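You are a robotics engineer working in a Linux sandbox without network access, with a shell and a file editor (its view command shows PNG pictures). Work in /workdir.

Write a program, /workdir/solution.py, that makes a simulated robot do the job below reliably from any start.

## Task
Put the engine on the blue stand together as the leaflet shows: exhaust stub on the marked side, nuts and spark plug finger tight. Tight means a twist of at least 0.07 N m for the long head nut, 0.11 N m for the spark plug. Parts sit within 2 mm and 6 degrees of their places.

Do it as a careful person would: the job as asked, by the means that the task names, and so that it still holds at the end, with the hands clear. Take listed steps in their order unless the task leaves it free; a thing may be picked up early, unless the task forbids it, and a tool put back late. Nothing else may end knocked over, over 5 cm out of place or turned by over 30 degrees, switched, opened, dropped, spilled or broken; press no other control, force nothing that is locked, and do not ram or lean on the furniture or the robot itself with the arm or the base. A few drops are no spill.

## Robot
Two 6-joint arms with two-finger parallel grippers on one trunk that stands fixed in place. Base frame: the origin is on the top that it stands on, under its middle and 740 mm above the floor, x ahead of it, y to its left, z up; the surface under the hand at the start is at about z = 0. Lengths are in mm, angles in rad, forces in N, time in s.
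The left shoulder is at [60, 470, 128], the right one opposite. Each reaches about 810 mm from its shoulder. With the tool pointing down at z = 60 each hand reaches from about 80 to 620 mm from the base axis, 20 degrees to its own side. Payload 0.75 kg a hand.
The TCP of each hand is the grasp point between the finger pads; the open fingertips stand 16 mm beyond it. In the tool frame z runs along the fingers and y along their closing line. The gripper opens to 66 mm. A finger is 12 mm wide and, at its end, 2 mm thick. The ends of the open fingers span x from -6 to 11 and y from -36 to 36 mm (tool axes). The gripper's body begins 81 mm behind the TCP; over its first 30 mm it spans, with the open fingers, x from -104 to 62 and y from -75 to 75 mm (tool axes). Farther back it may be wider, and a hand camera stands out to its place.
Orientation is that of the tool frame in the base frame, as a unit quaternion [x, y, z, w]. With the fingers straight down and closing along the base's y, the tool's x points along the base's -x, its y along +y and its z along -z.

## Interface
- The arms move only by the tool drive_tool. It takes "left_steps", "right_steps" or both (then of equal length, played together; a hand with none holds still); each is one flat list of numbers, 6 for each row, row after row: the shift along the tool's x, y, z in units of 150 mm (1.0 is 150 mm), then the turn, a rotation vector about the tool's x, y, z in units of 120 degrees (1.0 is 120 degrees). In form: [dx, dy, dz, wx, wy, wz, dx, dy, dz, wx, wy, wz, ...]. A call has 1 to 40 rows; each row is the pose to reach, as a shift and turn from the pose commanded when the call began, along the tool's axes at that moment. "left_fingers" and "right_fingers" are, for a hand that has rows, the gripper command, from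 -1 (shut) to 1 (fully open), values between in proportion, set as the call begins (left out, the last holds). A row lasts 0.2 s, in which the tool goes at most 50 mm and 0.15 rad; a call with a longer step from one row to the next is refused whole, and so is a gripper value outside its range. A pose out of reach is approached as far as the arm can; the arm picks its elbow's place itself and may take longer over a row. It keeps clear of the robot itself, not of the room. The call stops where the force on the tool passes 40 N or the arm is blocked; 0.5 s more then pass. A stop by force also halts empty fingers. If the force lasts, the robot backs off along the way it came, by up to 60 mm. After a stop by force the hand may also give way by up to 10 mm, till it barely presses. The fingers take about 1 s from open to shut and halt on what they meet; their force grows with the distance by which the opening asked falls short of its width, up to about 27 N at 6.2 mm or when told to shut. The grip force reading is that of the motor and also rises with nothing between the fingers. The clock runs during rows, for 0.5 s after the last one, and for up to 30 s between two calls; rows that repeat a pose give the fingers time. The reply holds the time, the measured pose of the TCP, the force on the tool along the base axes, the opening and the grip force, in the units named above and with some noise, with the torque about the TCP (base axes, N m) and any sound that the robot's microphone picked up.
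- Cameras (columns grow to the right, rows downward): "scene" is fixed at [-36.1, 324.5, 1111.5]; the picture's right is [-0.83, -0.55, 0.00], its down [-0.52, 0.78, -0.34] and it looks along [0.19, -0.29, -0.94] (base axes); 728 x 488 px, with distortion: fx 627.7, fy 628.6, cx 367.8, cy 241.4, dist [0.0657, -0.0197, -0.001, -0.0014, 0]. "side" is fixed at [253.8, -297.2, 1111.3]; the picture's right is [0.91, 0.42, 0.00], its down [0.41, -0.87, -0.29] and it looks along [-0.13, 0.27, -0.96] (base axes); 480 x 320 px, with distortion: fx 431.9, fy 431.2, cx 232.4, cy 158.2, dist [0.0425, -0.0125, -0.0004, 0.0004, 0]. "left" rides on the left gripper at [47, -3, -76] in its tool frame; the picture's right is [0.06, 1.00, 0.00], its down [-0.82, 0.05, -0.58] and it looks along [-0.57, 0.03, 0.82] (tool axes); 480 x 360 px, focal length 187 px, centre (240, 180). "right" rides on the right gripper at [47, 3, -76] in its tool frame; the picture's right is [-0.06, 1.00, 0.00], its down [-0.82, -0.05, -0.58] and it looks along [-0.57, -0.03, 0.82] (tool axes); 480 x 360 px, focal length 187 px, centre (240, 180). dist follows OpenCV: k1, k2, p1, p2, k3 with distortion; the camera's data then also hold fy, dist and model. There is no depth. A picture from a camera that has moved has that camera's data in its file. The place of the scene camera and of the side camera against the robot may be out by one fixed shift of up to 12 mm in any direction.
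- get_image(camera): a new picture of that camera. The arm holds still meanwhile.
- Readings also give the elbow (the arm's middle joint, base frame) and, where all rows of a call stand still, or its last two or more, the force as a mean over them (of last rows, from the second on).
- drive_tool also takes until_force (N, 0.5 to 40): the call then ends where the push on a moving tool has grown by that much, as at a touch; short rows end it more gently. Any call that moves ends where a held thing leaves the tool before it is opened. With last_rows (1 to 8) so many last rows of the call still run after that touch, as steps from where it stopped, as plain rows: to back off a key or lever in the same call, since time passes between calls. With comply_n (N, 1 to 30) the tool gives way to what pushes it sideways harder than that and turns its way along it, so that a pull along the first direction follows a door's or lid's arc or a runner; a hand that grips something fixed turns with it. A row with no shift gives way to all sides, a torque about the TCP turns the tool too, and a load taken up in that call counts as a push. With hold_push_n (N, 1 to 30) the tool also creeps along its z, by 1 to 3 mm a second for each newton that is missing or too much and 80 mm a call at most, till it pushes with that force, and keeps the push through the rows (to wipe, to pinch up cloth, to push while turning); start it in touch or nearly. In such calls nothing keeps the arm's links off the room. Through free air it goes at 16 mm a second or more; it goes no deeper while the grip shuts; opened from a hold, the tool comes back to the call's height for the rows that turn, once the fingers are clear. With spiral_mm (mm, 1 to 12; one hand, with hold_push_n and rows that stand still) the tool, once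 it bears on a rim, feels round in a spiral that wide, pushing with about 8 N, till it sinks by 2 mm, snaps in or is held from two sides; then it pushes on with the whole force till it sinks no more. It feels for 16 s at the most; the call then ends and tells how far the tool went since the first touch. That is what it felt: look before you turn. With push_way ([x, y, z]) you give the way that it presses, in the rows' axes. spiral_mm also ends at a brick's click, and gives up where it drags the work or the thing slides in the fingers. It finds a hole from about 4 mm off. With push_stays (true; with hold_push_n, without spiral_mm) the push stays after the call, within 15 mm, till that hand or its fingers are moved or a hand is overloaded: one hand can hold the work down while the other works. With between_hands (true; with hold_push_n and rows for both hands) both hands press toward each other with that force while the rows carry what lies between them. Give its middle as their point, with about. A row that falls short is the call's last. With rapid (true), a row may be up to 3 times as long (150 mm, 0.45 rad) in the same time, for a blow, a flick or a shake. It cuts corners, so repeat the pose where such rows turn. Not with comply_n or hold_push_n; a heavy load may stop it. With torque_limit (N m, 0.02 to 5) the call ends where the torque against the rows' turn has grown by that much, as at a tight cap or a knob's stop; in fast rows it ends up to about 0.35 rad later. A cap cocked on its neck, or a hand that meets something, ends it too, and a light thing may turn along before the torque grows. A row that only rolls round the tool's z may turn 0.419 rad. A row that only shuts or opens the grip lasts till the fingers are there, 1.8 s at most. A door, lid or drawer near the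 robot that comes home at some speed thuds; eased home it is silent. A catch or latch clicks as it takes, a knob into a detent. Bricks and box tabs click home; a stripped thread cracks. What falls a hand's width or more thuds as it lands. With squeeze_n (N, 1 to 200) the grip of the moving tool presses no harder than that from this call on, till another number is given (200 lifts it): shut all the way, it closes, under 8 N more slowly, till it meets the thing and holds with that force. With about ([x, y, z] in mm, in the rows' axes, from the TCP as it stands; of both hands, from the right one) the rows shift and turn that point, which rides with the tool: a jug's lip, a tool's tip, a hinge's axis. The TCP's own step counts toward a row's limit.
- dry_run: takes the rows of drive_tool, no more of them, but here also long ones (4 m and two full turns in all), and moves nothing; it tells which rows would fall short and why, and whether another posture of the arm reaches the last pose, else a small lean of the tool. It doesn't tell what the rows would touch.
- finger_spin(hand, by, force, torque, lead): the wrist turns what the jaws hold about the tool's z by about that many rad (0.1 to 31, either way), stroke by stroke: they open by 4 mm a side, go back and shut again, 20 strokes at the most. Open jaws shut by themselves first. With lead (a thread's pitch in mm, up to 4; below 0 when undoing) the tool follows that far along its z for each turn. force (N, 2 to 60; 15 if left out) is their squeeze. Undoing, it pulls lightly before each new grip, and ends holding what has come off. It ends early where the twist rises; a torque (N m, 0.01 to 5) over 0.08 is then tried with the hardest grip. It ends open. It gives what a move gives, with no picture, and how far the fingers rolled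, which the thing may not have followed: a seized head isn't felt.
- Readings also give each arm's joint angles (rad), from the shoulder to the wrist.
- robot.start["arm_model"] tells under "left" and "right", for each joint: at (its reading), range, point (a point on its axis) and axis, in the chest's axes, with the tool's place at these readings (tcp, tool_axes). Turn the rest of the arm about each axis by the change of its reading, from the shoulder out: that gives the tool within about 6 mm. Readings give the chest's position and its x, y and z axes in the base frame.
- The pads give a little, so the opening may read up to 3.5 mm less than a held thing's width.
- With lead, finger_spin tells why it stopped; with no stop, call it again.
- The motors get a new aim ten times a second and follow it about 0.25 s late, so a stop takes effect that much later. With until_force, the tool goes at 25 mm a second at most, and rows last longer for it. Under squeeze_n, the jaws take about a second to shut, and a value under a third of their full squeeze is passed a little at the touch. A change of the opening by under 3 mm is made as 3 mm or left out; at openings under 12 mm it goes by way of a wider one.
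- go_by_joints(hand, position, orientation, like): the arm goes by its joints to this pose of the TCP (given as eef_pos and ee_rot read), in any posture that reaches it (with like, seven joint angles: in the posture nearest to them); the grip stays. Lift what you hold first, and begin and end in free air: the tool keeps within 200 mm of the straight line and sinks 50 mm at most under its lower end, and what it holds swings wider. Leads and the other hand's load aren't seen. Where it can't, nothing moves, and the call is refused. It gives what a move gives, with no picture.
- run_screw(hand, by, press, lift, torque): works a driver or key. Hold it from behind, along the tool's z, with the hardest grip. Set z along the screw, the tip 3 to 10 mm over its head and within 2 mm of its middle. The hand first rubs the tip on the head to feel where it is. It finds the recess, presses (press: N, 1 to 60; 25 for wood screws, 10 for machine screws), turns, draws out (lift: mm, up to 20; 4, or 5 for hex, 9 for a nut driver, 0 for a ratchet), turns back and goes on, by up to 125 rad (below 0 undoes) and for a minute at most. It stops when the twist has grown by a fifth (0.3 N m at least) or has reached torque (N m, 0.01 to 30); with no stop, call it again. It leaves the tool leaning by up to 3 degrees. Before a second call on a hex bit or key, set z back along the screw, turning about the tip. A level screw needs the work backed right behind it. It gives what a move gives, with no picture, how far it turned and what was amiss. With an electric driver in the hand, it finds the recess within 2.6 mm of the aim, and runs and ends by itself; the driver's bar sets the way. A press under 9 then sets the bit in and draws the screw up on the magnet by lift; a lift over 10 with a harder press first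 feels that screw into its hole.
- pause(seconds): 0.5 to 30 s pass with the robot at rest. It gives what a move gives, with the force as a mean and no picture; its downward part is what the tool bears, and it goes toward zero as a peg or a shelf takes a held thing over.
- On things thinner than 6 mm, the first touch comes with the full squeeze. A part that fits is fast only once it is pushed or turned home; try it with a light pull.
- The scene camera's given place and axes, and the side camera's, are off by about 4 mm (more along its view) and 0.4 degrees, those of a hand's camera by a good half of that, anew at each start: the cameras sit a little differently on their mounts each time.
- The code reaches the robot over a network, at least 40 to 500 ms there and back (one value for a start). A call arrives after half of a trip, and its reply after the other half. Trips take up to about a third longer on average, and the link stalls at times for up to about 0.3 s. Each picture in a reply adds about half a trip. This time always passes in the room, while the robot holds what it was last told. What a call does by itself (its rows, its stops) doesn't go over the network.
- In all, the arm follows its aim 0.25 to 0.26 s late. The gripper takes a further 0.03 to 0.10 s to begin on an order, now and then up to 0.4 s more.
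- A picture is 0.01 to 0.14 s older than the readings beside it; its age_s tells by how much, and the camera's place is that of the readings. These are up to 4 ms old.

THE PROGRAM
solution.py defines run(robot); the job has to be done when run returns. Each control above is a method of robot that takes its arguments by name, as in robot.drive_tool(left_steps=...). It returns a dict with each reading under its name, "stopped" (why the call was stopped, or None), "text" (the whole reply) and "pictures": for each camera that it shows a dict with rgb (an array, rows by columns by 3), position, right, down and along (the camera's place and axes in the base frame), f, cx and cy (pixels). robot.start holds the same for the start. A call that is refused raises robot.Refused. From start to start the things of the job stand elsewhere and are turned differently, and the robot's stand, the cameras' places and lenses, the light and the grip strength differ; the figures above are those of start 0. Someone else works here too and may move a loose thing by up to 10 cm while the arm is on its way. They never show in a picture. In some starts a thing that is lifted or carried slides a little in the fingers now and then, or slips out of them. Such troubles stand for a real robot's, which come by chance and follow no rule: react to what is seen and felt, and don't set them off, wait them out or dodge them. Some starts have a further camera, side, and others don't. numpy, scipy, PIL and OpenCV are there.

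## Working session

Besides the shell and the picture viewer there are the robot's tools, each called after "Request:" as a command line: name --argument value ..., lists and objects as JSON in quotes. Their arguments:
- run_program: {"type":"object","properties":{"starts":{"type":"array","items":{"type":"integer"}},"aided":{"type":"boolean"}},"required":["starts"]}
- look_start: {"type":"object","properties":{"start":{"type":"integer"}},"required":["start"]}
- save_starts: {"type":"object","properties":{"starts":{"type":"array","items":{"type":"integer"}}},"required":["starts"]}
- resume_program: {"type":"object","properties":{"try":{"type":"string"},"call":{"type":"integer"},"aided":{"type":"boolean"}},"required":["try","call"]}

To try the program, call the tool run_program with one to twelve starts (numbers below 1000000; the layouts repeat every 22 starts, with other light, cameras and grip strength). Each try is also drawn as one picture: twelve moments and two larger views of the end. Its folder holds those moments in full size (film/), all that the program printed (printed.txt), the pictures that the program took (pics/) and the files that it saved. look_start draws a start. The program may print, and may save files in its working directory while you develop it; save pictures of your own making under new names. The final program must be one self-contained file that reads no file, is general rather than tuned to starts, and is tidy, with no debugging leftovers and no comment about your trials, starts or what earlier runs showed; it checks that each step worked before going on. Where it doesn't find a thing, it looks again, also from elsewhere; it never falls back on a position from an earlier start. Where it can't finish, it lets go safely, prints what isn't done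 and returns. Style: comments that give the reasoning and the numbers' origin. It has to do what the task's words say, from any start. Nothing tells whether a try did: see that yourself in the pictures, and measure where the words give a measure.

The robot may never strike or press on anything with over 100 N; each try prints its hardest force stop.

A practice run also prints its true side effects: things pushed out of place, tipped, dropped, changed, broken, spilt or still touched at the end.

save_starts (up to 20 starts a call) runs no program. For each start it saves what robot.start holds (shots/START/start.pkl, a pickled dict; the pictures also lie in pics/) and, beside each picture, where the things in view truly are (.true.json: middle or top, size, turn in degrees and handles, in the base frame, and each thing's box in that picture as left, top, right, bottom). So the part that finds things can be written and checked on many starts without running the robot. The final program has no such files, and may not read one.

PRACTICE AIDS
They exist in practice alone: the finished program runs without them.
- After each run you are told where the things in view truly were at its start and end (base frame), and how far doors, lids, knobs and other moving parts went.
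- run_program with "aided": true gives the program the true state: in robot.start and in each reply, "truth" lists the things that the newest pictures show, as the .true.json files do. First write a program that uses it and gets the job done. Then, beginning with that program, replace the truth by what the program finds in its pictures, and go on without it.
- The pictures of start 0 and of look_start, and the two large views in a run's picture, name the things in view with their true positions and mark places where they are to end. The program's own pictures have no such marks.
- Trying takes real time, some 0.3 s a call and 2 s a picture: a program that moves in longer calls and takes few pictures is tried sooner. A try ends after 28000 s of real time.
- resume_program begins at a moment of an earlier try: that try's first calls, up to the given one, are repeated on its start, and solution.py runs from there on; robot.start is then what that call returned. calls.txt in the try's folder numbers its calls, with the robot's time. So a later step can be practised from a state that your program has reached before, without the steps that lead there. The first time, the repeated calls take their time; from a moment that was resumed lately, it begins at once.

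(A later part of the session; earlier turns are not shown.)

```bash
cd /workdir; cat src/60_hand.py src/70_grips.py
```

```text
# ------------------------------------------------------------------ a hand and its camera

class Trouble(Exception):
    """Something went wrong that a new attempt may mend."""


class Lost(Trouble):
    """A thing isn't where it was believed to be."""

    def __init__(self, name):
        super().__init__(f'the {kind(name)} is not where it was')
        self.name = name


class Hand:
    """Moves one arm by true poses, as the world's filter knows them."""

    def __init__(self, world, side):
        self.world, self.side, self.arm = world, side, world.arms[side]
        self.camera, self.home = side + ' camera', self.arm.q
        self.view = View(self.arm.robot.start['pictures'][side])
        world.see(self.view, self.camera, side)

    def tool(self):
        return self.world.where(self.side)

    def reading(self, T):
        return self.world.reading_for(self.side, T)

    def room(self, width=None, **options):
        return Room(self.world, self.side, self.arm.width if width is None else width, **options)

    def snap(self):
        self.world.follow()
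        self.view = View(self.arm.robot.get_image(camera=self.side)['pictures'][self.side])
        self.world.see(self.view, self.camera, self.side, least=.6)

    def see(self, name, others=(), **options):
        return self.world.see(self.view, self.camera, name, others, **options)

    def look(self, name, base='crankcase', **options):
        """Take a picture, find the hand's own place by the base in it, and then the thing; gives its share."""
        self.snap()
        if base not in ('crankcase', 'bench'):
            self.see(base, [other for other in self.world.carried_by(base) if other != name])
        for landmark in self.world.landmarks() if base == 'crankcase' else ():
            if landmark != name:
                self.see(landmark)
        return self.see(name, **options)

    def travel(self, q, **options):
        rows = self.room(**options).route(self.arm.q, q)
        if rows is None:
            raise Trouble(f'no free way for the {self.side} arm')
        if not self.arm.drive(rows):
            raise Trouble(f'the {self.side} arm was stopped: {self.arm.stopped}')

    def go(self, T, **options):
        self.travel(self.reading(T), **options)

    def follow(self, poses, **options):
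        rows = np.array([self.reading(T) for T in poses])
        return self.arm.drive(np.clip(rows, LOWEST - .5, HIGHEST + .5), **options)

    def slide(self, T, pace=10., **options):
        """Along a straight line, pace mm a row."""
        start = self.tool()
        step = untwist(inv(start) @ T)
        n = math.ceil(max(np.divide(gap(start, T), (pace, 4.))) + 1e-6)
        return self.follow([start @ twist(step * k / n) for k in range(1, n + 1)], **options)

    def sink(self, T, heights, **options):
        """Straight down the line over T; the first row puts the tool on that line."""
        return self.follow([shift(0, 0, h) @ T for h in heights], **options)

    def lift(self, mm, **options):
        return self.slide(shift(0, 0, mm) @ self.tool(), **options)

    def back_off(self):
        """Rise until the hand is 25 mm clear of everything, or as far as the arm reaches."""
        room = self.room()
        for mm in range(0, 130, 10):
            q = self.reading(shift(0, 0, mm) @ self.tool())
            if room.at(q) > 25 or slack(self.reading(shift(0, 0, mm + 10) @ self.tool())) < 0:
                break
        if mm:
            self.lift(mm, free=False)

    def away(self):
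        return abs(self.arm.q - self.home).max() > 5

    def go_home(self):
        if self.away():
            self.travel(self.home)

    def shows(self, T, name, place, covers):
        """How much of a thing at place the camera would see from the tool pose T (0 to 1)."""
        seen = inv(T @ self.world.value[self.camera]) @ place
        shape = SHAPES[kind(name)]
        return self.view.sight(shape, seen, covers)[4].sum() / shape.edges[:, 8].sum()

    def viewpoints(self, point, far, margin, tilts=(-45, -30, -15, 0, 15)):
        """Joint readings, nearest first, that put a point into the picture's free upper half, far mm off."""
        room, found = self.room(), []
        ahead = apply(self.world.value[self.camera], np.array([0, -.45, .89]) * far)
        for yaw, tilt in itertools.product(range(0, 360, 20), tilts):
            q = self.reading(upright(*point, yaw) @ turn('y', tilt) @ DOWN @ shift(*-ahead))
            if slack(q) > 2 and room.at(q) > margin:
                found.append(q)
        return sorted(found, key=lambda q: abs(q - self.arm.q).max())

    def views_of(self, name, distances):
        """Merits and joint readings of the views of a thing: the larger and the less hidden, the better."""
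        world, place = self.world, self.world.where(name)
        mount, solids = world.value[self.camera], world.covers('bench', [name, *SIDES])
        fingers = gripper_shape(self.arm.width).placed(inv(mount))
        for far in distances:
            for q in self.viewpoints(apply(place, SHAPES[kind(name)].edges[:, :3].mean(0)), far, 20):
                T = links(self.side, q + world.error(self.side))[1]
                shown = self.shows(T, name, place, fingers + [planes @ T @ mount for planes in solids])
                yield shown * 150 / far - abs(q - self.arm.q).max() / 2000 + .05 * self.away(), q


# ------------------------------------------------------------------ grips

@dataclasses.dataclass
class Grip:
    """How a part is pinched. The tool may tilt about the closing line without spoiling the pinch."""
    spot: tuple                    # the middle of the pinch, in the part's frame turned by one of the yaws
    width: float
    yaws: range                    # of the closing line, from the part's y
    period: int                    # the part fits its place again after this turn
    spare: float = 10.             # the fingers open this much wider
    pad: tuple = (4.2, 0, 12)      # the point of the pads that meets the spot: 4 mm in from the tips
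    tilts: range = range(-45, 41, 5)
    fuss: float = 1 / 60           # the merit that each degree of tilt costs
    heavy: bool = False            # it has to be set down; a light part may slide down its stud by itself
    press: float = 11.             # how far the soft arm may be sent past a touch: about 1 N for each mm

    def holds(self):
        """The tool's possible poses in the part's frame."""
        for yaw, flip, tilt in itertools.product(self.yaws, (0, 180) if self.spot[1] else (0,), self.tilts):
            yield turn('z', yaw) @ shift(*self.spot) @ turn('z', flip) @ turn('y', tilt) @ DOWN @ shift(*np.negative(self.pad))


# Gaskets, cylinder and head are about as wide as the open jaws or wider, so one finger goes into their
# middle hole. A fingertip just fits the head's plug hole, if it stands nearly upright.
GRIPS = {
    'dowel': [Grip((0, 0, 9), 9.4, range(0, 360, 15), 15)],
    'base gasket': [Grip((0, 28.05, .5), 7.9, range(90, 360, 180), 90, press=6)],
    'cylinder': [Grip((0, 33, 70), 26, range(0, 360, 180), 360, spare=12, heavy=True)],
    'head gasket': [Grip((0, 26.25, .5), 11.5, range(90, 360, 180), 90, press=6)],
    'head': [Grip((0, (side + 4.4) / 2, 21), side - 4.4, range(yaw, 360, 180), 180, spare=7,
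                  tilts=range(-25, 11, 5), fuss=1 / 10, heavy=True, press=8) for side, yaw in ((35, 90), (46, 0))],
    'washer': [Grip((0, 0, 1), 14.1, range(0, 360, 15), 15)],
    'nut': [Grip((0, 0, 12), 11, range(30, 360, 60), 15)],
    # On the plug, the jaws shut narrowest along the line of its visible corners.
    'plug': [Grip((0, 0, 27), 20.8, range(0, 360, 60), 15, tilts=range(-55, 46, 5))],
}
# These are the same at both ends, so either end may go down.
LENGTHS = {'dowel': 15., 'nut': 19.5}


@dataclasses.dataclass(eq=False)
class Seat:
    """Where a kind of part belongs on some base; the heights count from that place."""
    kind: str
    base: str
    place: np.ndarray
    hover: float    # where it can be carried in
    entry: float    # where it first meets the base
    loose: float    # where it stays when let go: a threaded part stands on its first thread

    def holds(self, T):
        """Whether a part at T lies in this seat, as far as pictures can tell."""
        return math.dist(T[:3, 3], self.place[:3, 3] + (0, 0, self.loose)) < 2.5


def present_seat(world, name):
    """The seat that a waiting part is in. The board's pins stand 5 mm into the parts, the plug 12.5 mm in its socket."""
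    entry = 12.5 if kind(name) == 'plug' and world.parent[name] == 'board' else 5
    return Seat(kind(name), world.parent[name], world.value[name], entry + 25, entry, 0)


def seat_at(part, x, y, z, meets=STUD_TOP, yaw=0, loose=0.):
    return Seat(part, 'crankcase', upright(x, y, z, yaw), max(STUD_TOP, meets) + 18 - z, meets - z, loose)


GASKET = 1.25
CYLINDER_TOP = GASKET - SPIGOT + CYLINDER_HEIGHT
HEAD_TOP = CYLINDER_TOP + GASKET + HEAD_HEIGHT
# The leaflet's steps 2 to 9. Turned by -90 degrees, the cylinder has its stub over the mark,
# and the head's fins run as in the view from above. STUDS goes crosswise.
STEPS = [[seat_at('dowel', x, y, -6.5) for x, y in DOWEL_STUDS],
         [seat_at('base gasket', 0, 0, 0)],
         [seat_at('cylinder', 0, 0, GASKET - SPIGOT, STUD_TOP - SPIGOT, -90)],
         [seat_at('head gasket', 0, 0, CYLINDER_TOP)],
         [seat_at('head', 0, 0, CYLINDER_TOP + GASKET, yaw=-90)],
         [seat_at('washer', x, y, HEAD_TOP) for x, y in STUDS],
         [seat_at('nut', x, y, HEAD_TOP + 2, loose=5.5) for x, y in STUDS],
         [seat_at('plug', 0, 0, HEAD_TOP - 12, HEAD_TOP - 1.5, loose=6.2)]]


@dataclasses.dataclass
class Plan:
    name: str
    hand: Hand
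    grip: Grip
    hold: np.ndarray    # the tool in the part's frame
    seat: Seat
    place: np.ndarray   # the part in the frame of the seat's base
    drop: float         # the height at which it has to be let go
    merit: float


def is_stray(world, name):
    """A small part that lies loose, off its pin or rest."""
    return world.parent[name] == 'bench' and name not in ('cylinder', 'head')


class Planner:
    """Weighs the ways in which one hand can bring a part to a seat with one grip."""

    def __init__(self, hand, name, seat, grip):
        self.hand, self.name, self.seat, self.grip = hand, name, seat, grip
        self.base, self.engine = hand.world.where(seat.base), hand.world.where('crankcase')
        self.room = hand.room(grip.width + grip.spare, skip=[name, *SIDES], laden=False)
        self.fingers = gripper_shape(grip.width).placed(inv(hand.world.value[hand.camera]))
        self.weighed = {}

    def ease(self, T, heights):
        """At most 1: the least of the joints' slack and the clearance along a rise, each by its due."""
        qs = [self.hand.reading(shift(0, 0, h) @ T) for h in heights]
        worst = min(1., min(map(slack, qs)) / 3)
        return worst if worst < 0 else min(worst, min(map(self.room.at, qs)) / 3 - .3)

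    def placing(self, T):
        """Merit and drop, if the tool were at T with the part seated."""
        seat, drop = self.seat, self.seat.entry - 4
        merit = self.ease(T, (seat.hover, seat.entry, drop))
        if merit <= 0:
            return -math.inf, 0
        while drop > seat.loose:
            q = self.hand.reading(shift(0, 0, max(seat.loose, drop - 2)) @ T)
            if slack(q) < .75 or self.room.at(q) < (1.6 if self.grip.heavy else 5):
                break
            drop = max(seat.loose, drop - 2)
        over = shift(0, 0, seat.entry) @ T
        # A nearly stretched arm holds its height poorly.
        bent = min(1.5, (self.hand.reading(over)[2] - 22) / 25)
        return merit + bent + self.hand.shows(over, 'crankcase', self.engine, self.fingers) - drop / 50, drop

    def onward(self, hold, merit=0.):
        """The plans for a part that is held so."""
        for spin in range(0, 360, self.grip.period):
            place = self.seat.place @ turn('z', spin)
            T = self.base @ place @ hold
            key = T.round(1).tobytes()
            if key not in self.weighed:
                self.weighed[key] = self.placing(T)
            more, drop = self.weighed[key]
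            if more > -math.inf:
                yield Plan(self.name, self.hand, self.grip, hold, self.seat, place, drop, merit + more)

    def stray_holds(self, part):
        """A dropped part lies right on a top, so the fingertips go down to that top and no farther.

        If it lies on its side, the tool tilts far toward one end, so that it can later stand the part up.
        """
        grip, level = self.grip, apply(part, SHAPES[kind(self.name)].skin)[:, 2].min()
        if lean(part) > 45:
            grip = dataclasses.replace(grip, yaws=range(0, 360, 30), tilts=[*range(-75, -44, 5), *range(45, 76, 5)])
        for hold in grip.holds():
            T = part @ hold
            T = shift(0, 0, max(0, level + .2 - apply(T, gripper_shape(grip.width).skin)[:, 2].min())) @ T
            # Raised so, the pads still have to reach 0.5 mm past the middle of the pinch.
            if abs(T[2, 1]) < .2 and apply(inv(T) @ part @ hold, grip.pad)[2] < 15.5:
                yield inv(part) @ T

    def plans(self):
        part = self.hand.world.where(self.name)
        stray = is_stray(self.hand.world, self.name)
        for hold in self.stray_holds(part) if stray else self.grip.holds():
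            taking = self.ease(part @ hold, (3 * stray, 15, 45, 80))
            if taking > 0:
                yield from self.onward(hold, taking - lean(part @ hold @ DOWN) * self.grip.fuss)
```

```bash
cd /workdir; cat src/75_scout.py src/90_job.py
```

```text
# ------------------------------------------------------------------ finding things

BENCH = ((-50, 560), (-560, 560))
# For each thing that stands on the bench: the level of its origin, the turns to try (the others
# follow if these fail, or are ruled out by symmetry), and the share of its edges that has to be
# found, which lies over what other things and shadows reach.
STANDING = {'crankcase': (DECK, (-45, 45), .5), 'board': (0, (-180, 180), .5), 'rest': (0, (-180, 0), .6),
            'cylinder': (0, (-180, 0), .6), 'head': (0, (-180, 0), .48), 'leaflet': (0, (-135, -45), .6)}
# How a dropped part comes to rest on a level: on an end, or on its side.
RESTING = {'dowel': [np.eye(4), shift(-7.5, 0, 4.7) @ turn('y', 90)],
           'nut': [np.eye(4), shift(-9.75, 0, 5.5) @ turn('y', 90)],
           'plug': [shift(-26, 0, 10.4) @ turn('y', 90) @ turn('z', 30)]}


def enough(name):
    """The share of a part's edges that proves it in a near view. An empty boss has rings much like a washer's."""
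    return .53 if kind(name) == 'washer' else .43


class Scout:
    """Finds the things on the bench, and finds them again when they have been moved."""

    def __init__(self, robot, world, hands):
        self.robot, self.world, self.hands = robot, world, hands
        self.fixed = [name for name in robot.start['pictures'] if name not in SIDES]
        self.shares = {}
        for base, load in (('board', ON_BOARD), ('rest', ON_REST)):
            for k, (part, T) in enumerate(load):
                world.put(f'{part} {k}' if base == 'board' else part, base, T, spread((.5, .5, .2), (.3, .3, 2)))

    def load(self, name):
        return [] if name == 'crankcase' else self.world.carried_by(name)

    def spot(self, name, camera, view, area, yaws):
        """Sweep one picture for a thing, and enter it in the world if it is there."""
        world, (z, _, sure) = self.world, STANDING[name]
        finds = view.sweep(world.where(camera), world.shape(name, self.load(name)), z, yaws, area, world.covers(camera, [name]))
        for share, T in finds:
            print('   spot', name, camera, round(share, 2), T[:3, 3].round(), round(heading(T)))
            if share < sure:
                break
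            if all(lo < v < hi for v, (lo, hi) in zip(T[:2, 3], area)):
                world.put(name, 'bench', upright(*T[:2, 3], z, heading(T)), spread((15, 15, .5), (.2, .2, 3)))
                if name == 'rest' and self.green('base gasket', camera, view) < self.green('head gasket', camera, view):
                    world.nudge(name, spread(0, (0, 0, 180)))
                self.shares = {key: old for key, old in self.shares.items() if key[1] != name}
                return True
        return False

    def green(self, gasket, camera, view):
        """The rest looks the same both ways round, but the base gasket is green and the other copper."""
        band = [(a * x, b * y, .5) for x, y in ((28, 13), (13, 28)) for a in (1, -1) for b in (1, -1)]
        rgb = sample(view.image, view.project(apply(inv(self.world.where(camera)) @ self.world.where(gasket), band))[None])[0]
        return np.median(rgb[:, 1] - rgb[:, 0])

    def compare(self, views):
        """Fit all things in the fixed cameras' views; what shows far worse than before has been moved."""
        for (camera, view), name in itertools.product(views, STANDING):
            if self.world.known(name) and self.world.parent[name] == 'bench':
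                share = self.world.see(view, camera, name, self.load(name), least=.5)
                before = self.shares.setdefault((camera, name), share)
                if before > .55 and share < .6 * before and name != 'crankcase':
                    raise Lost(name)

    def clear_for(self, hand):
        for other in self.hands.values():
            if other is not hand:
                other.go_home()

    def overview(self):
        for hand in self.hands.values():
            hand.go_home()
        return [(name + ' camera', View(self.robot.get_image(camera=name)['pictures'][name])) for name in self.fixed]

    def tour(self, area):
        """Views of a hand camera from high over the area, its middle first."""
        middle = np.mean(area, 1)
        spots = [middle + np.multiply(way, np.ptp(area, axis=1)) / 3 for way in ((0, 0), (0, 1), (0, -1), (1, 0), (-1, 0))]
        for x, y in spots:
            hand = self.hands['left' if y > 0 else 'right']
            self.clear_for(hand)
            # With the fingertips at 280 mm the hand passes over all things, even unknown ones.
            high = [q for q in hand.viewpoints((x, y, 0), 430, 40) if links(hand.side, q)[1][2, 3] > 296]
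            if high:
                hand.travel(high[0])
                hand.snap()
                yield hand.camera, hand.view

    def search(self, name, area=BENCH):
        """Look anew, with the fixed cameras and then from the hands."""
        self.world.forget(name)
        views = self.overview()
        for camera, view in itertools.chain(views, self.tour(area)):
            if self.spot(name, camera, view, area, STANDING[name][1] if name in ('rest', 'cylinder', 'head') else (-180, 180)):
                return self.compare(views)
        raise Lost(name)

    def visit(self, name, distances=(150, 190, 240), over=0.):
        """Take the hands to where a thing should show best, one place after the other, well apart and over a height."""
        views = [(merit, hand, q) for hand in self.hands.values() for merit, q in hand.views_of(name, distances)
                 if links(hand.side, q)[1][2, 3] > over]
        used = []
        for merit, hand, q in sorted(views, key=lambda view: -view[0]):
            if merit > .08 and all(hand is not other or abs(q - old).max() > 30 for other, old in used):
                used.append((hand, q))
                self.clear_for(hand)
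                if hand.room().route(hand.arm.q, q) is not None:
                    hand.travel(q)
                    yield hand

    def confirm(self, name, base, T, sigma, jump=None):
        """Suppose that a thing is at T on base; it is, if it shows there in two views of three."""
        self.world.put(name, base, T, sigma)
        shares = []
        for hand in itertools.islice(self.visit(name), 3):
            shares.append(hand.look(name, 'crankcase' if base == 'bench' else base, least=enough(name), jump=jump))
            print('   confirm', name, base, shares, self.world.where(name)[:3, 3])
            if sum(share >= enough(name) for share in shares) == 2:
                return True
            if max(shares) < .2 or len(shares) == 2 and max(shares) < enough(name):
                break
        self.world.forget(name)
        return False

    def orient(self):
        """From afar the cylinder looks the same both ways round, so look for the stub at one end, then at the other."""
        world, best = self.world, [0., 0.]
        for end in (0, 1):
            world.put('stub', 'cylinder', STUB, spread(.5, .5))
            for hand in itertools.islice(self.visit('stub', over=125), 3):
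                best[end] = max(best[end], hand.look('stub', 'cylinder'))
                print('   stub', end, best)
                # The bare bench beside the fins reaches 0.4.
                if best[end] > .55:
                    break
            world.forget('stub')
            if best[end] > max(.55 * (1 - end), best[1 - end]):
                return
            world.put('cylinder', 'bench', world.where('cylinder') @ turn('z', 180), spread((4, 4, .5), (.2, .2, 3)))

    def suspects(self, name, hand, z, area):
        """Poses in which a dropped part seems to lie on about the level z, in a hand's newest picture."""
        world, place, found = self.world, self.world.where(hand.camera), []
        shape, covers = SHAPES[kind(name)], world.covers(hand.camera, [name])
        taken = [world.where(other)[:3, 3] for other in world.things() if kind(other) in GRIPS]
        for rest in RESTING.get(kind(name), [np.eye(4)]):
            yaws = (0, 360) if kind(name) == 'plug' else (0, 180) if lean(rest) else (0, 90)
            for share, T in hand.view.sweep(place, Shape(brass=shape.brass).join(shape, rest), z, yaws, area, covers):
                # Along the ray, onto the top that is there.
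                level = world.level(*T[:2, 3], z + 12)
                spot = place[:3, 3] + (T[:3, 3] - place[:3, 3]) * (level - place[2, 3]) / (T[2, 3] - place[2, 3])
                if share > .45 and abs(level - z) < 12 and all(math.dist(spot, other) > 15 for other in taken):
                    found.append((share, upright(*spot, heading(T)) @ rest, rest))
        return sorted(found, key=lambda f: -f[0])

    def comb(self, name, middle):
        """Look for a dropped part on the engine and on the bench, in rings round where it fell."""
        world, tried = self.world, []
        x, y, _ = world.where('crankcase')[:3, 3]
        top = world.level(x + 32, y, 300)
        rings = [middle + radius * np.array([math.cos(a), math.sin(a)])
                 for radius, n in ((0, 1), (110, 6), (240, 10)) for a in np.arange(n) * 2 * math.pi / n]
        spots = [(x, y, top, 50)] * (math.dist(middle, (x, y)) < 100) + [(*spot, 4, 150) for spot in rings]
        for x, y, z, reach in spots:
            world.put(name, 'bench', upright(x, y, z + 5), spread(1, 1))
            hand = next(self.visit(name, (200, 260)), None)
            world.forget(name)
            if hand is None:
                continue
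            hand.look('crankcase')
            for share, T, rest in self.suspects(name, hand, z, ((x - reach, x + reach), (y - reach, y + reach)))[:3]:
                print('   suspect', name, round(share, 2), T[:3, 3], heading(T @ inv(rest)), lean(rest))
                if sum(gap(T, old)[0] < 6 for old in tried) < 2:
                    tried.append(T)
                    if self.confirm(name, 'bench', T, scatter(spread((3, 3, .7), (1.5, 4, 10)), inv(rest))):
                        return
        raise Lost(name)

    def survey(self):
        pictures = self.robot.start['pictures']
        views = [(name + ' camera', View(pictures[name])) for name in self.fixed]
        for camera, view in views:
            self.world.put(camera, 'bench', view.place, spread(8, .4))
        near = [(hand.camera, hand.view) for hand in self.hands.values()]
        for name, (_, yaws, _) in STANDING.items():
            # From afar, the leaflet's four plain edges are easily taken for the room's.
            any(self.spot(name, camera, view, BENCH, yaws) for camera, view in (near + views if name == 'leaflet' else views + near))
        self.compare(views)

    def calibrate(self, hand):
        """Look at the crankcase from several sides, each time from nearer, to learn the joints' offsets."""
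        used, shares = [hand.home], []
        for far in (260, 200, 170, 220, 190):
            spots = hand.viewpoints(apply(self.world.where('crankcase'), (0, 0, 50)), far, (far - 100) / 3)
            if spots:
                used.append(max(spots, key=lambda q: min(50, min(abs(q - u)[3:].max() for u in used)) - .1 * abs(q - hand.arm.q).max()))
                hand.travel(used[-1])
                shares.append(hand.look('crankcase'))
            if sum(share > .5 for share in shares) == 3:
                return
        raise Lost('crankcase')


# ------------------------------------------------------------------ the job

class Job:
    """Works through the leaflet; after any trouble it takes stock and goes on from there."""

    def __init__(self, robot):
        self.robot = robot
        self.world = World({side: Arm(robot, side) for side in SIDES})
        self.hands = {side: Hand(self.world, side) for side in SIDES}
        self.scout = Scout(robot, self.world, self.hands)
        self.calibrated, self.fitted, self.tight = set(), {}, set()
        self.homes, self.lost, self.failed = {}, {}, []

    def use(self, hand):
        """Clear the other arm away; with both at home, check that nothing has been moved."""
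        if any(other.away() for other in self.hands.values() if other is not hand):
            self.scout.compare(self.scout.overview())

    def calibrate(self, hand):
        self.use(hand)
        self.scout.calibrate(hand)
        self.calibrated.add(hand.side)

    def best_plan(self, names, seat):
        """Grips that have failed before count less."""
        def merit(plan):
            return plan.merit - 1.5 * sum((old.name, old.hand) == (plan.name, plan.hand) and gap(old.hold, plan.hold)[1] < 25
                                          for old in self.failed)

        plans = (plan for hand in self.hands.values() for name in names for grip in GRIPS[seat.kind]
                 for plan in Planner(hand, name, seat, grip).plans())
        return max(plans, key=merit, default=None)

    def plan(self, seat):
        """What lies astray goes first; if no one grip brings it to the seat, by way of its old place."""
        world = self.world
        waiting = [name for name in world.things() if kind(name) == seat.kind and name not in self.fitted.values()]
        for name in waiting:
            home = self.homes.setdefault(name, present_seat(world, name))
            if world.parent[name] != home.base or gap(world.value[name], home.place)[0] > 15:
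                for goal in (seat, seat, home, home):
                    if plan := self.best_plan([name], goal):
                        return plan
                    if seat.kind in LENGTHS and is_stray(world, name):
                        world.put(name, 'bench', world.where(name) @ shift(0, 0, LENGTHS[seat.kind]) @ turn('y', 180), spread(1.5, 3))
        return self.best_plan(waiting, seat)

    def fit(self, seat):
        if seat.kind == 'cylinder' and self.world.parent['cylinder'] == 'bench':
            self.scout.orient()
        plan = self.plan(seat)
        if plan is None:
            raise Trouble(f'no hand reaches both the {seat.kind} and its place')
        print('plan', plan.name, plan.hand.side, plan.seat.base, 'drop %.1f merit %.2f tilt %.0f' % (plan.drop, plan.merit, math.degrees(math.asin(plan.hold[2, 0]))))
        self.use(plan.hand)
        try:
            sure = Fitting(plan).run()
        except Trouble as trouble:
            self.failed += [] if isinstance(trouble, Lost) else [plan]
            raise
        if not sure:
            raise Lost(plan.name)
        if plan.seat is seat:
            self.fitted[seat] = plan.name

    def find(self, name):
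        """A part may have fallen into a seat or back onto its pin; else it is looked for on the bench."""
        world, scout = self.world, self.scout
        step = next((step for step in STEPS if any(seat not in self.fitted for seat in step)), [])
        seats = [seat for seat in step if seat.kind == kind(name) and seat not in self.fitted and name in self.lost]

        def way(seat):
            return math.dist(self.lost[name], (world.where(seat.base) @ seat.place)[:2, 3])

        # Only a small part bounces far.
        seats = [seat for seat in seats if way(seat) < 60] if name in STANDING else seats + [self.homes[name]]
        sigma = spread((.6, .6, 1.5), (1, 1, 17 if kind(name) in THREADS else 1))
        for seat in sorted(seats, key=way):
            if scout.confirm(name, seat.base, shift(0, 0, seat.loose) @ seat.place, sigma, spread((.7, .7, 7), (4, 4, 2))):
                # What hangs on its studs is taken again if it is heavy; else the next part pushes it home.
                if seat in step and (name not in STANDING or seat.holds(world.value[name])):
                    self.fitted[seat] = name
                break
        else:
            scout.search(name) if name in STANDING else scout.comb(name, self.lost[name])
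        self.lost.pop(name, None)

    def screw(self, seat):
        screwing = Screwing(self.world, self.hands.values(), self.fitted[seat], seat)
        print('stance', screwing.hand.side, round(lean(screwing.slant)), screwing.first, screwing.last)
        self.use(screwing.hand)
        screwing.run()
        self.tight.add(seat)

    def tasks(self):
        """What is still to do, in order: words, action, and what it acts on."""
        for name in dict.fromkeys([*STANDING, *self.lost]):
            if not self.world.known(name):
                yield f'find the {kind(name)}', self.find, name
        for side, hand in self.hands.items():
            if side not in self.calibrated:
                yield f'look at the engine with the {side} hand', self.calibrate, hand
        for step in STEPS:
            yield from ((f'put on a {seat.kind}', self.fit, seat) for seat in step if seat not in self.fitted)
            yield from ((f'tighten a {seat.kind}', self.screw, seat) for seat in step if seat.kind in THREADS and seat not in self.tight)

    def take_stock(self, trouble):
        """Let go, rise clear, and strike out what can no longer be relied on."""
        world = self.world
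        gone = [trouble.name] if isinstance(trouble, Lost) else []
        for name in gone + [name for side in SIDES for name in world.carried_by(side)]:
            if world.known(name):
                self.lost[name] = world.where(name)[:2, 3]
            world.forget(name)
            self.fitted = {seat: other for seat, other in self.fitted.items() if other != name}
        for hand in self.hands.values():
            if hand.away():
                hand.arm.fingers(max(20, hand.arm.width + 8 * hand.arm.gripping()), relax=True)
                hand.back_off()

    def work(self):
        failures = collections.Counter()
        while task := next(self.tasks(), None):
            words, action, what = task
            try:
                action(what)
            except (Trouble, self.robot.Refused) as trouble:
                print(f'Could not {words}: {trouble}.')
                self.take_stock(trouble)
                failures[what] += 1
                if failures[what] > 3:
                    break


def run(robot):
    job = Job(robot)
    job.scout.survey()
    job.work()
    for hand in job.hands.values():
        with contextlib.suppress(Trouble, robot.Refused):
            hand.go_home()
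    left = [words for words, _, _ in job.tasks()]
    print('Not done: ' + '; '.join(left) + '.' if left else 'The engine is together.')
```

```bash
cd /workdir; cat src/80_fit.py src/85_screw.py
```

```text
# ------------------------------------------------------------------ putting a part on

class Fitting:
    """Brings one part from where it waits to its seat."""

    def __init__(self, plan):
        self.plan, self.name, self.grip, self.part = plan, plan.name, plan.grip, plan.seat.kind
        self.hand, self.arm, self.world = plan.hand, plan.hand.arm, plan.hand.world
        self.origin, self.stray = present_seat(self.world, self.name), is_stray(self.world, self.name)
        self.loose = self.origin.base if self.origin.base in ('board', 'rest') else self.name
        self.pinch = self.grip.width

    def grasp(self):
        return self.world.where(self.name) @ self.plan.hold

    def spy(self, mm):
        """Find the waiting part, and first what it lies on, which may have been nudged by mm."""
        world, hand, load = self.world, self.hand, self.world.carried_by(self.loose)
        world.loosen(self.loose, level_spread(world.where(self.loose), mm, mm))
        hand.snap()
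        # A small part is too few pixels to be called missing here; the fingers will tell.
        if hand.see(self.loose, load, jump=level_spread(world.where(self.loose), 6, 5)) < .4 and not self.stray:
            raise Lost(self.loose)
        if self.name != self.loose:
            hand.see(self.name)

    def take(self):
        world, hand, grip = self.world, self.hand, self.grip
        self.arm.fingers(grip.width + grip.spare)
        # At 80 mm the fingers pass over whatever may have been pushed here since the last look.
        hand.go(shift(0, 0, 80) @ self.grasp())
        self.spy(1.5)
        hand.slide(shift(0, 0, 20) @ self.grasp())
        self.spy(.3)
        for _ in range(5):
            # The last 7 mm go along the fingers; by then all joints move the way that they end.
            goal = self.grasp()
            path = [shift(0, 0, h) @ goal @ shift(0, 0, -7) for h in (8, 5, 2)] + [goal @ shift(0, 0, -d) for d in (7, 5, 3, 1.5, 0)]
            if self.stray or self.name == 'head':
                # Here the fingertips go down till they touch.
                hand.follow(path + [shift(0, 0, -2 * self.stray) @ goal], until_force=8, free=False)
            elif not hand.follow(path):
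                raise Trouble(f'the hand was stopped on its way to the {self.part}')
            self.spy(1.5)
            miss = apply(inv(self.grasp()) @ hand.tool(), grip.pad) - grip.pad
            print('take miss', miss)
            if (abs(miss) < (2.2, 2.5, 1.8)).all():
                break
            hand.slide(hand.tool() @ shift(0, 0, -7), free=False)
            hand.lift(12)
            self.spy(1)
        else:
            raise Trouble(f'the fingers did not get round the {self.part}')
        self.arm.fingers(0)
        self.pinch = self.arm.width
        if not self.held():
            raise Lost(self.name)
        # The pads give, so the opening reads up to 3.5 mm less than the part's width.
        if not -3.5 < self.pinch - grip.width < 3:
            raise Trouble(f'the fingers shut to {self.pinch} mm, which is not the {self.part}')
        world.follow()
        # A hexagon that was taken by its corners rolls onto its flats.
        world.hand_over(self.name, hand.side, spread(1.2, (3, 3, 15) if self.stray else 2))
        hand.look(self.name, 'bench')

    def held(self):
        return self.arm.width > self.grip.width / 3

    def offset(self):
        """How far the part is from its place, in the axes of the seat's base."""
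        return (inv(self.world.where(self.plan.seat.base)) @ self.world.where(self.name))[:3, 3] - self.plan.place[:3, 3]

    def height(self):
        return self.offset()[2]

    def aside(self):
        return math.hypot(*self.offset()[:2])

    def goal(self, height=0.):
        """The tool's pose that holds the part so far over its seat."""
        return self.world.where(self.plan.seat.base) @ shift(0, 0, height) @ self.plan.place @ inv(self.world.value[self.name])

    def look(self, **options):
        return self.hand.look(self.name, self.plan.seat.base, **options)

    def watch(self, mm=.3, degrees=1.5):
        """Follow the held part, which may have moved so much in the fingers, or slid much farther."""
        if not self.held():
            raise Lost(self.name)
        # Between the pads it slides mostly along its own axis, and swings about the closing line (y).
        hold = inv(self.world.value[self.name])
        pinch = upright(*apply(hold, self.grip.pad), math.degrees(math.atan2(-hold[0, 1], hold[1, 1])))
        self.world.loosen(self.name, scatter(spread((.6 * mm, .3 * mm, mm), (degrees / 2, degrees, degrees / 2)), pinch))
        self.look(jump=scatter(spread((1.2, .4, 3.5), (3, 7, 3)), pinch))

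    def replan(self):
        """After a slide in the fingers, the planned pose of the tool may be out of reach or collide."""
        hold = inv(self.world.value[self.name])
        if max(np.divide(gap(hold @ shift(*self.grip.pad), self.plan.hold @ shift(*self.grip.pad)), (3.5, 6))) < 1:
            return False
        plans = Planner(self.hand, self.name, self.plan.seat, self.grip).onward(hold)
        plan = max(plans, key=lambda plan: plan.merit, default=None)
        print('replan', untwist(inv(self.plan.hold) @ hold) / spread(1, 1), plan and plan.drop)
        if plan is None:
            raise Trouble(f'the {self.part} has slid too far in the fingers')
        self.plan = plan
        return True

    def rise(self):
        """Straight up, off the pin or the studs."""
        self.hand.lift(max(1, self.plan.seat.hover - self.height()) if self.aside() < 10 else 40, free=self.aside() >= 10)

    def carry(self):
        self.rise()
        self.watch(.4, 2)
        if self.grip.heavy and abs(self.arm.width - self.pinch) > 1.5:
            raise Trouble(f'the {self.part} is slipping')
        self.replan()
        for _ in range(3):
            self.hand.go(self.goal(self.plan.seat.hover))
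            self.watch(1, 3)
            if not self.replan():
                break

    def press(self, poses):
        """Where the arm is stiff, a few millimetres past a touch would press hard."""
        self.hand.follow(poses, free=False, until_force=20)
        self.watch(.5, 3)

    def wiggle(self, height, radius):
        """Go round twice while pressing on, which frees the joints and lets the chamfers guide the part."""
        ring = [shift(radius * math.cos(a), radius * math.sin(a)) for a in np.arange(16) * math.pi / 4]
        self.press([way @ self.goal(height) for way in ring + [np.eye(4)]])
        print('wiggle', self.offset(), self.arm.force)

    def line_up(self):
        """Come to rest just over the entry; the joints are most exact after a short run in one way."""
        entry = self.plan.seat.entry
        for allowed in (1.8, 2.2, 2.6, 3):
            self.hand.slide(self.goal(entry + 13), free=False)
            self.hand.sink(self.goal(entry), (10, 7, 4.5))
            self.watch()
            print('over', self.offset() - (0, 0, entry))
            if self.aside() < allowed:
                return
        raise Trouble(f'the {self.part} could not be lined up')

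    def caught(self):
        """A light pull: a part that doesn't come up has caught on its stud or thread."""
        before = self.height()
        self.hand.lift(9, free=False)
        print('pull', before, self.height(), self.arm.force)
        return self.height() < before + 2.5

    def set_on(self):
        """Bring the part down through the seat's entry."""
        entry, press = self.plan.seat.entry, self.grip.press
        # The studs' chamfers are 2 mm long.
        inside = entry - np.clip(entry - self.plan.drop - 1.5, 2.3, 3.2)
        for _ in range(5):
            self.line_up()
            self.press([self.goal(entry + h) for h in (3.5, 2.5, 1.6, .9, .2, -.5, -1.2, -2, -3, -4.5, -6)])
            print('after', self.offset() - (0, 0, entry), self.arm.force)
            for depth, radius in ((3 + press / 2, 1.2), (press, 2.2)):
                if self.height() > inside:
                    self.wiggle(entry - depth, radius)
            if self.height() <= inside and self.aside() < 2.5 or self.caught():
                return
        raise Trouble(f'the {self.part} did not go on')

    def lower(self):
        """Down the studs, 30 mm between looks; what sticks on the way is wiggled."""
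        drop, stalls = self.plan.drop, 0
        while (height := self.height()) > drop + 1.5 and stalls < 3:
            aim = max(drop, height - 30)
            self.hand.sink(self.goal(), np.linspace(height, aim, 2 + int((height - aim) / 5))[1:], free=False, until_force=14)
            self.watch()
            print('lower', aim, self.offset(), self.arm.force)
            if self.height() > height - 1.5:
                # A light part that sits on its stud finds the rest of the way best by itself.
                if not self.grip.heavy or self.height() < drop + 3:
                    return
                stalls += 1
                self.wiggle(self.height() - self.grip.press, .8 * stalls)

    def let_go(self):
        """Open and rise clear; gives whether the part is sure to lie in its place."""
        world, hand, seat, height = self.world, self.hand, self.plan.seat, self.height()
        clear = hand.tool()[2, 3] + seat.hover - height
        self.arm.fingers(self.grip.width + self.grip.spare, relax=True)
        world.put(self.name, seat.base, shift(0, 0, seat.loose) @ self.plan.place, spread((.5, .5, 1.5), (1, 1, 4 if seat.loose else 1)))
        share = self.look()
        hand.slide(hand.tool() @ shift(0, 0, -7), free=False)
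        hand.lift(max(10, clear - hand.tool()[2, 3]))
        share = max(share, self.look())
        print('clear', self.offset(), share)
        # A light part that has gone well down its stud can't have left it, even if it is hidden now.
        return not self.grip.heavy and height < seat.entry - 15 or share >= enough(self.name) and seat.holds(world.value[self.name])

    def put_back(self):
        """Set the part down where it was taken from."""
        if self.aside() < 10:
            self.rise()
        self.plan = dataclasses.replace(self.plan, seat=self.origin, place=self.origin.place, drop=0)
        self.hand.go(self.goal(self.origin.hover))
        with contextlib.suppress(Trouble):
            self.set_on()
        if not self.let_go():
            raise Lost(self.name)

    def run(self):
        """Gives whether the part is sure to lie in its place."""
        self.take()
        try:
            self.carry()
            self.set_on()
        except Trouble:
            if not self.held():
                raise Lost(self.name) from None
            self.put_back()
            raise
        # What leaves the fingers now slides down the stud by itself.
        with contextlib.suppress(Lost):
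            self.lower()
        return self.let_go()


# ------------------------------------------------------------------ screwing

@dataclasses.dataclass
class Thread:
    flats: float
    spot: float       # the height on the part that the fingertips come down to
    opening: float    # leaves 3.5 mm a side round the hexagon's corners
    pitch: float
    tight: float      # N m, from the task
    square: float     # the heading, from the tool's, at which the jaws shut narrowest on it


THREADS = {'nut': Thread(11, 5, 20, 1., .07, 30), 'plug': Thread(20.8, 22.5, 30, 1.25, .11, 0)}


class Screwing:
    """Turns a nut or the plug, which stands on its thread, by strokes of the last joint."""

    def __init__(self, world, hands, name, seat):
        self.world, self.name, self.seat, self.thread = world, name, seat, THREADS[seat.kind]
        stances = [stance for hand in hands for stance in self.stances(hand)]
        if not stances:
            raise Trouble(f'no hand can turn the {seat.kind}')
        _, self.hand, self.slant, self.first, self.last = max(stances, key=lambda stance: stance[0])
        self.arm, self.misses = self.hand.arm, 0

    def height(self):
        return (inv(self.world.where('crankcase') @ self.seat.place) @ self.world.where(self.name))[2, 3]

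    def reading(self, hand, slant, rolled, rise=0., pad=0.):
        """Joint readings with the fingertips beside the part, pad mm off the tool's axis along its x."""
        spot = shift(*apply(self.world.where(self.name), (0, 0, self.thread.spot + rise))) @ slant @ DOWN
        sign = SIDES[hand.side]
        spot = spot @ turn('z', rolled - sign * hand.reading(spot @ shift(0, 0, -16))[5])
        return np.r_[hand.reading(spot @ shift(-pad, 0, -16))[:5], sign * rolled]

    def stances(self, hand):
        """Merit, hand, slant of the tool and range of the roll, for the least slants that are in reach.

        Near the robot the shoulder can't swing in far enough, so the tool has to lean.
        """
        room, found = hand.room(self.thread.opening, skip=[self.name, *SIDES]), []
        rolls = np.arange(-170, 171, 10)
        for degrees, way in [(0, 0), *itertools.product(range(2, 25, 2), range(0, 360, 45))]:
            slant = turn('z', way) @ turn('y', degrees) @ turn('z', -way)
            ends = [self.reading(hand, slant, 0, rise) for rise in (-self.height(), 25)]
            if min(map(slack, ends)) < .7 or ends[1][2] < 32:
                continue
            free = [min(room.at(np.r_[q[:5], SIDES[hand.side] * r]) - due for q, due in zip(ends, (0, 8))) > 0 for r in rolls]
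            spans = [[r for r, _ in span] for clear, span in itertools.groupby(zip(rolls, free), lambda f: f[1]) if clear]
            span = max(spans, key=len, default=[0])
            if span[-1] - span[0] >= 110:
                merit = (span[-1] - span[0]) / 100 - degrees / 6 + min(2., (ends[0][2] - 25) / 15) + hand.away() / 2
                found.append((merit, hand, slant, span[0], span[-1]))
            if len(found) > 12:
                break
        return found

    def rolled(self):
        return SIDES[self.hand.side] * self.arm.q[5]

    def askew(self):
        """The roll that would lay the pads on two flats."""
        return wrap(self.thread.square - heading(inv(self.hand.tool() @ DOWN) @ self.world.where(self.name)), 60)

    def start(self):
        """The earliest roll at which the pads lie on two flats, with 10 degrees in hand for a correction."""
        return self.first + 10 + (self.rolled() + self.askew() - self.first - 10) % 60

    def look(self, degrees=5.):
        self.world.loosen(self.name, spread((.1, .1, .3), (.4, .4, degrees)))
        return self.hand.look(self.name, jump=spread((.3, .3, 2), (2, 2, 20)))

    def come(self, rise, pad=0.):
        q = self.reading(self.hand, self.slant, self.rolled() + self.askew(), rise, pad)
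        self.arm.drive(paced(self.hand.side, [self.arm.q, q], 4, 4))

    def centre(self, pad=0., allowed=2.):
        """Turning on the spot keeps the hand's place only roughly, and the part sinks as it turns."""
        for _ in range(4):
            miss = apply(inv(self.hand.tool()) @ self.world.where(self.name), (0, 0, self.thread.spot)) - (pad, 0, 16)
            print('   centre', miss, 'askew %.1f height %.2f' % (self.askew(), self.height()))
            if (abs(miss) < (2, allowed, 2)).all() and abs(self.askew()) < 6:
                return
            if math.hypot(*miss[:2]) > 6:
                # The part may no longer be between the fingers.
                self.hand.lift(25, free=False)
                self.come(22, pad)
                self.look(0)
            self.come(0, pad)
            self.look(0)

    def pinched(self):
        return self.arm.width > self.thread.flats - 3.5

    def missed(self):
        """The fingers have shut on something thinner than the hexagon."""
        self.arm.fingers(self.thread.opening)
        self.misses += 1
        if self.misses > 2 or self.look(20) < .3:
            raise Lost(self.name)
        return False

    def stroke(self, caught):
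        """One stroke; gives whether the twist ended it."""
        # Until the thread has caught, a sideways pull makes the part climb off: aim well and press it on.
        self.centre(allowed=2 if caught else 1.2)
        self.arm.fingers(0, relax=True)
        if not self.pinched():
            return self.missed()
        if not caught:
            self.hand.lift(-2.5, free=False)
        # The stop comes a quarter of a second late, so go slowly where the seat may be near. A hard twist
        # would squeeze the hexagon out over the pads' edge; the last of it is left to tighten().
        pace = 23 if self.height() > 1.5 else 10
        got = self.arm.roll(self.last - self.rolled(), pace, torque_limit=.9 * self.thread.tight)
        stopped = bool(self.arm.stopped) or -self.arm.twist > self.thread.tight + .07
        print('   stroke %.0f twist %.2f width %.1f' % (got, self.arm.twist, self.arm.width), stopped)
        self.arm.fingers(self.thread.opening, relax=True)
        self.world.nudge(self.name, spread((0, 0, -got / 360 * self.thread.pitch), (0, 0, -got)))
        return stopped

    def tighten(self):
        """Turn on in small steps, measuring the twist; gives it, less the wrist's own friction."""
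        self.arm.roll(-8)
        idle = np.mean([self.step(2) for _ in range(4)])
        self.look(0)
        # With the hexagon in the middle of the pads, both of them bear on a corner.
        self.centre(pad=3.5)
        self.arm.fingers(0, relax=True)
        twists = []
        while len(twists) < 4 or len(twists) < 12 and np.mean(twists[-4:]) < 1.7 * self.thread.tight:
            if not self.pinched():
                return self.missed()
            twists.append(self.step(2) - idle)
        print('   tighten idle %.3f' % idle, np.array(twists), self.arm.width)
        self.arm.fingers(self.thread.opening, relax=True)
        self.world.nudge(self.name, spread(0, (0, 0, -len(twists))))
        return np.mean(twists[-4:])

    def step(self, degrees):
        self.arm.roll(degrees)
        return -self.arm.twist

    def run(self):
        self.arm.fingers(self.thread.opening)
        self.hand.travel(self.reading(self.hand, self.slant, self.first + 30, 35))
        self.look(8)
        self.arm.roll(self.start() - self.rolled())
        self.come(22)
        self.look(0)
        self.come(0)
        self.look(0)
        low = early = jammed = 0
        for count in range(30):
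            stopped = self.stroke(caught=count > 1 or self.height() < self.seat.loose - 2)
            if stopped:
                self.look(20)
            self.arm.roll(self.start() - self.rolled())
            self.look()
            # Weak fingers may slip before the stop's twist is reached; then the part just stays low.
            low += self.height() < .4
            # Well over its seat, one stop may be the wrist's own friction.
            early = (early + 1) * stopped
            if stopped and (self.height() < 1.5 or early > 1) or low > 2:
                twist = self.tighten()
                self.look(10)
                print('   twist %.3f height %.2f' % (twist, self.height()))
                jammed += twist > 1.25 * self.thread.tight
                if jammed and self.height() < 2 and twist > 1.25 * self.thread.tight:
                    self.come(35)
                    return
                if jammed > 1 or low > 7:
                    break
        raise Trouble(f'the {self.seat.kind} did not come tight')
```

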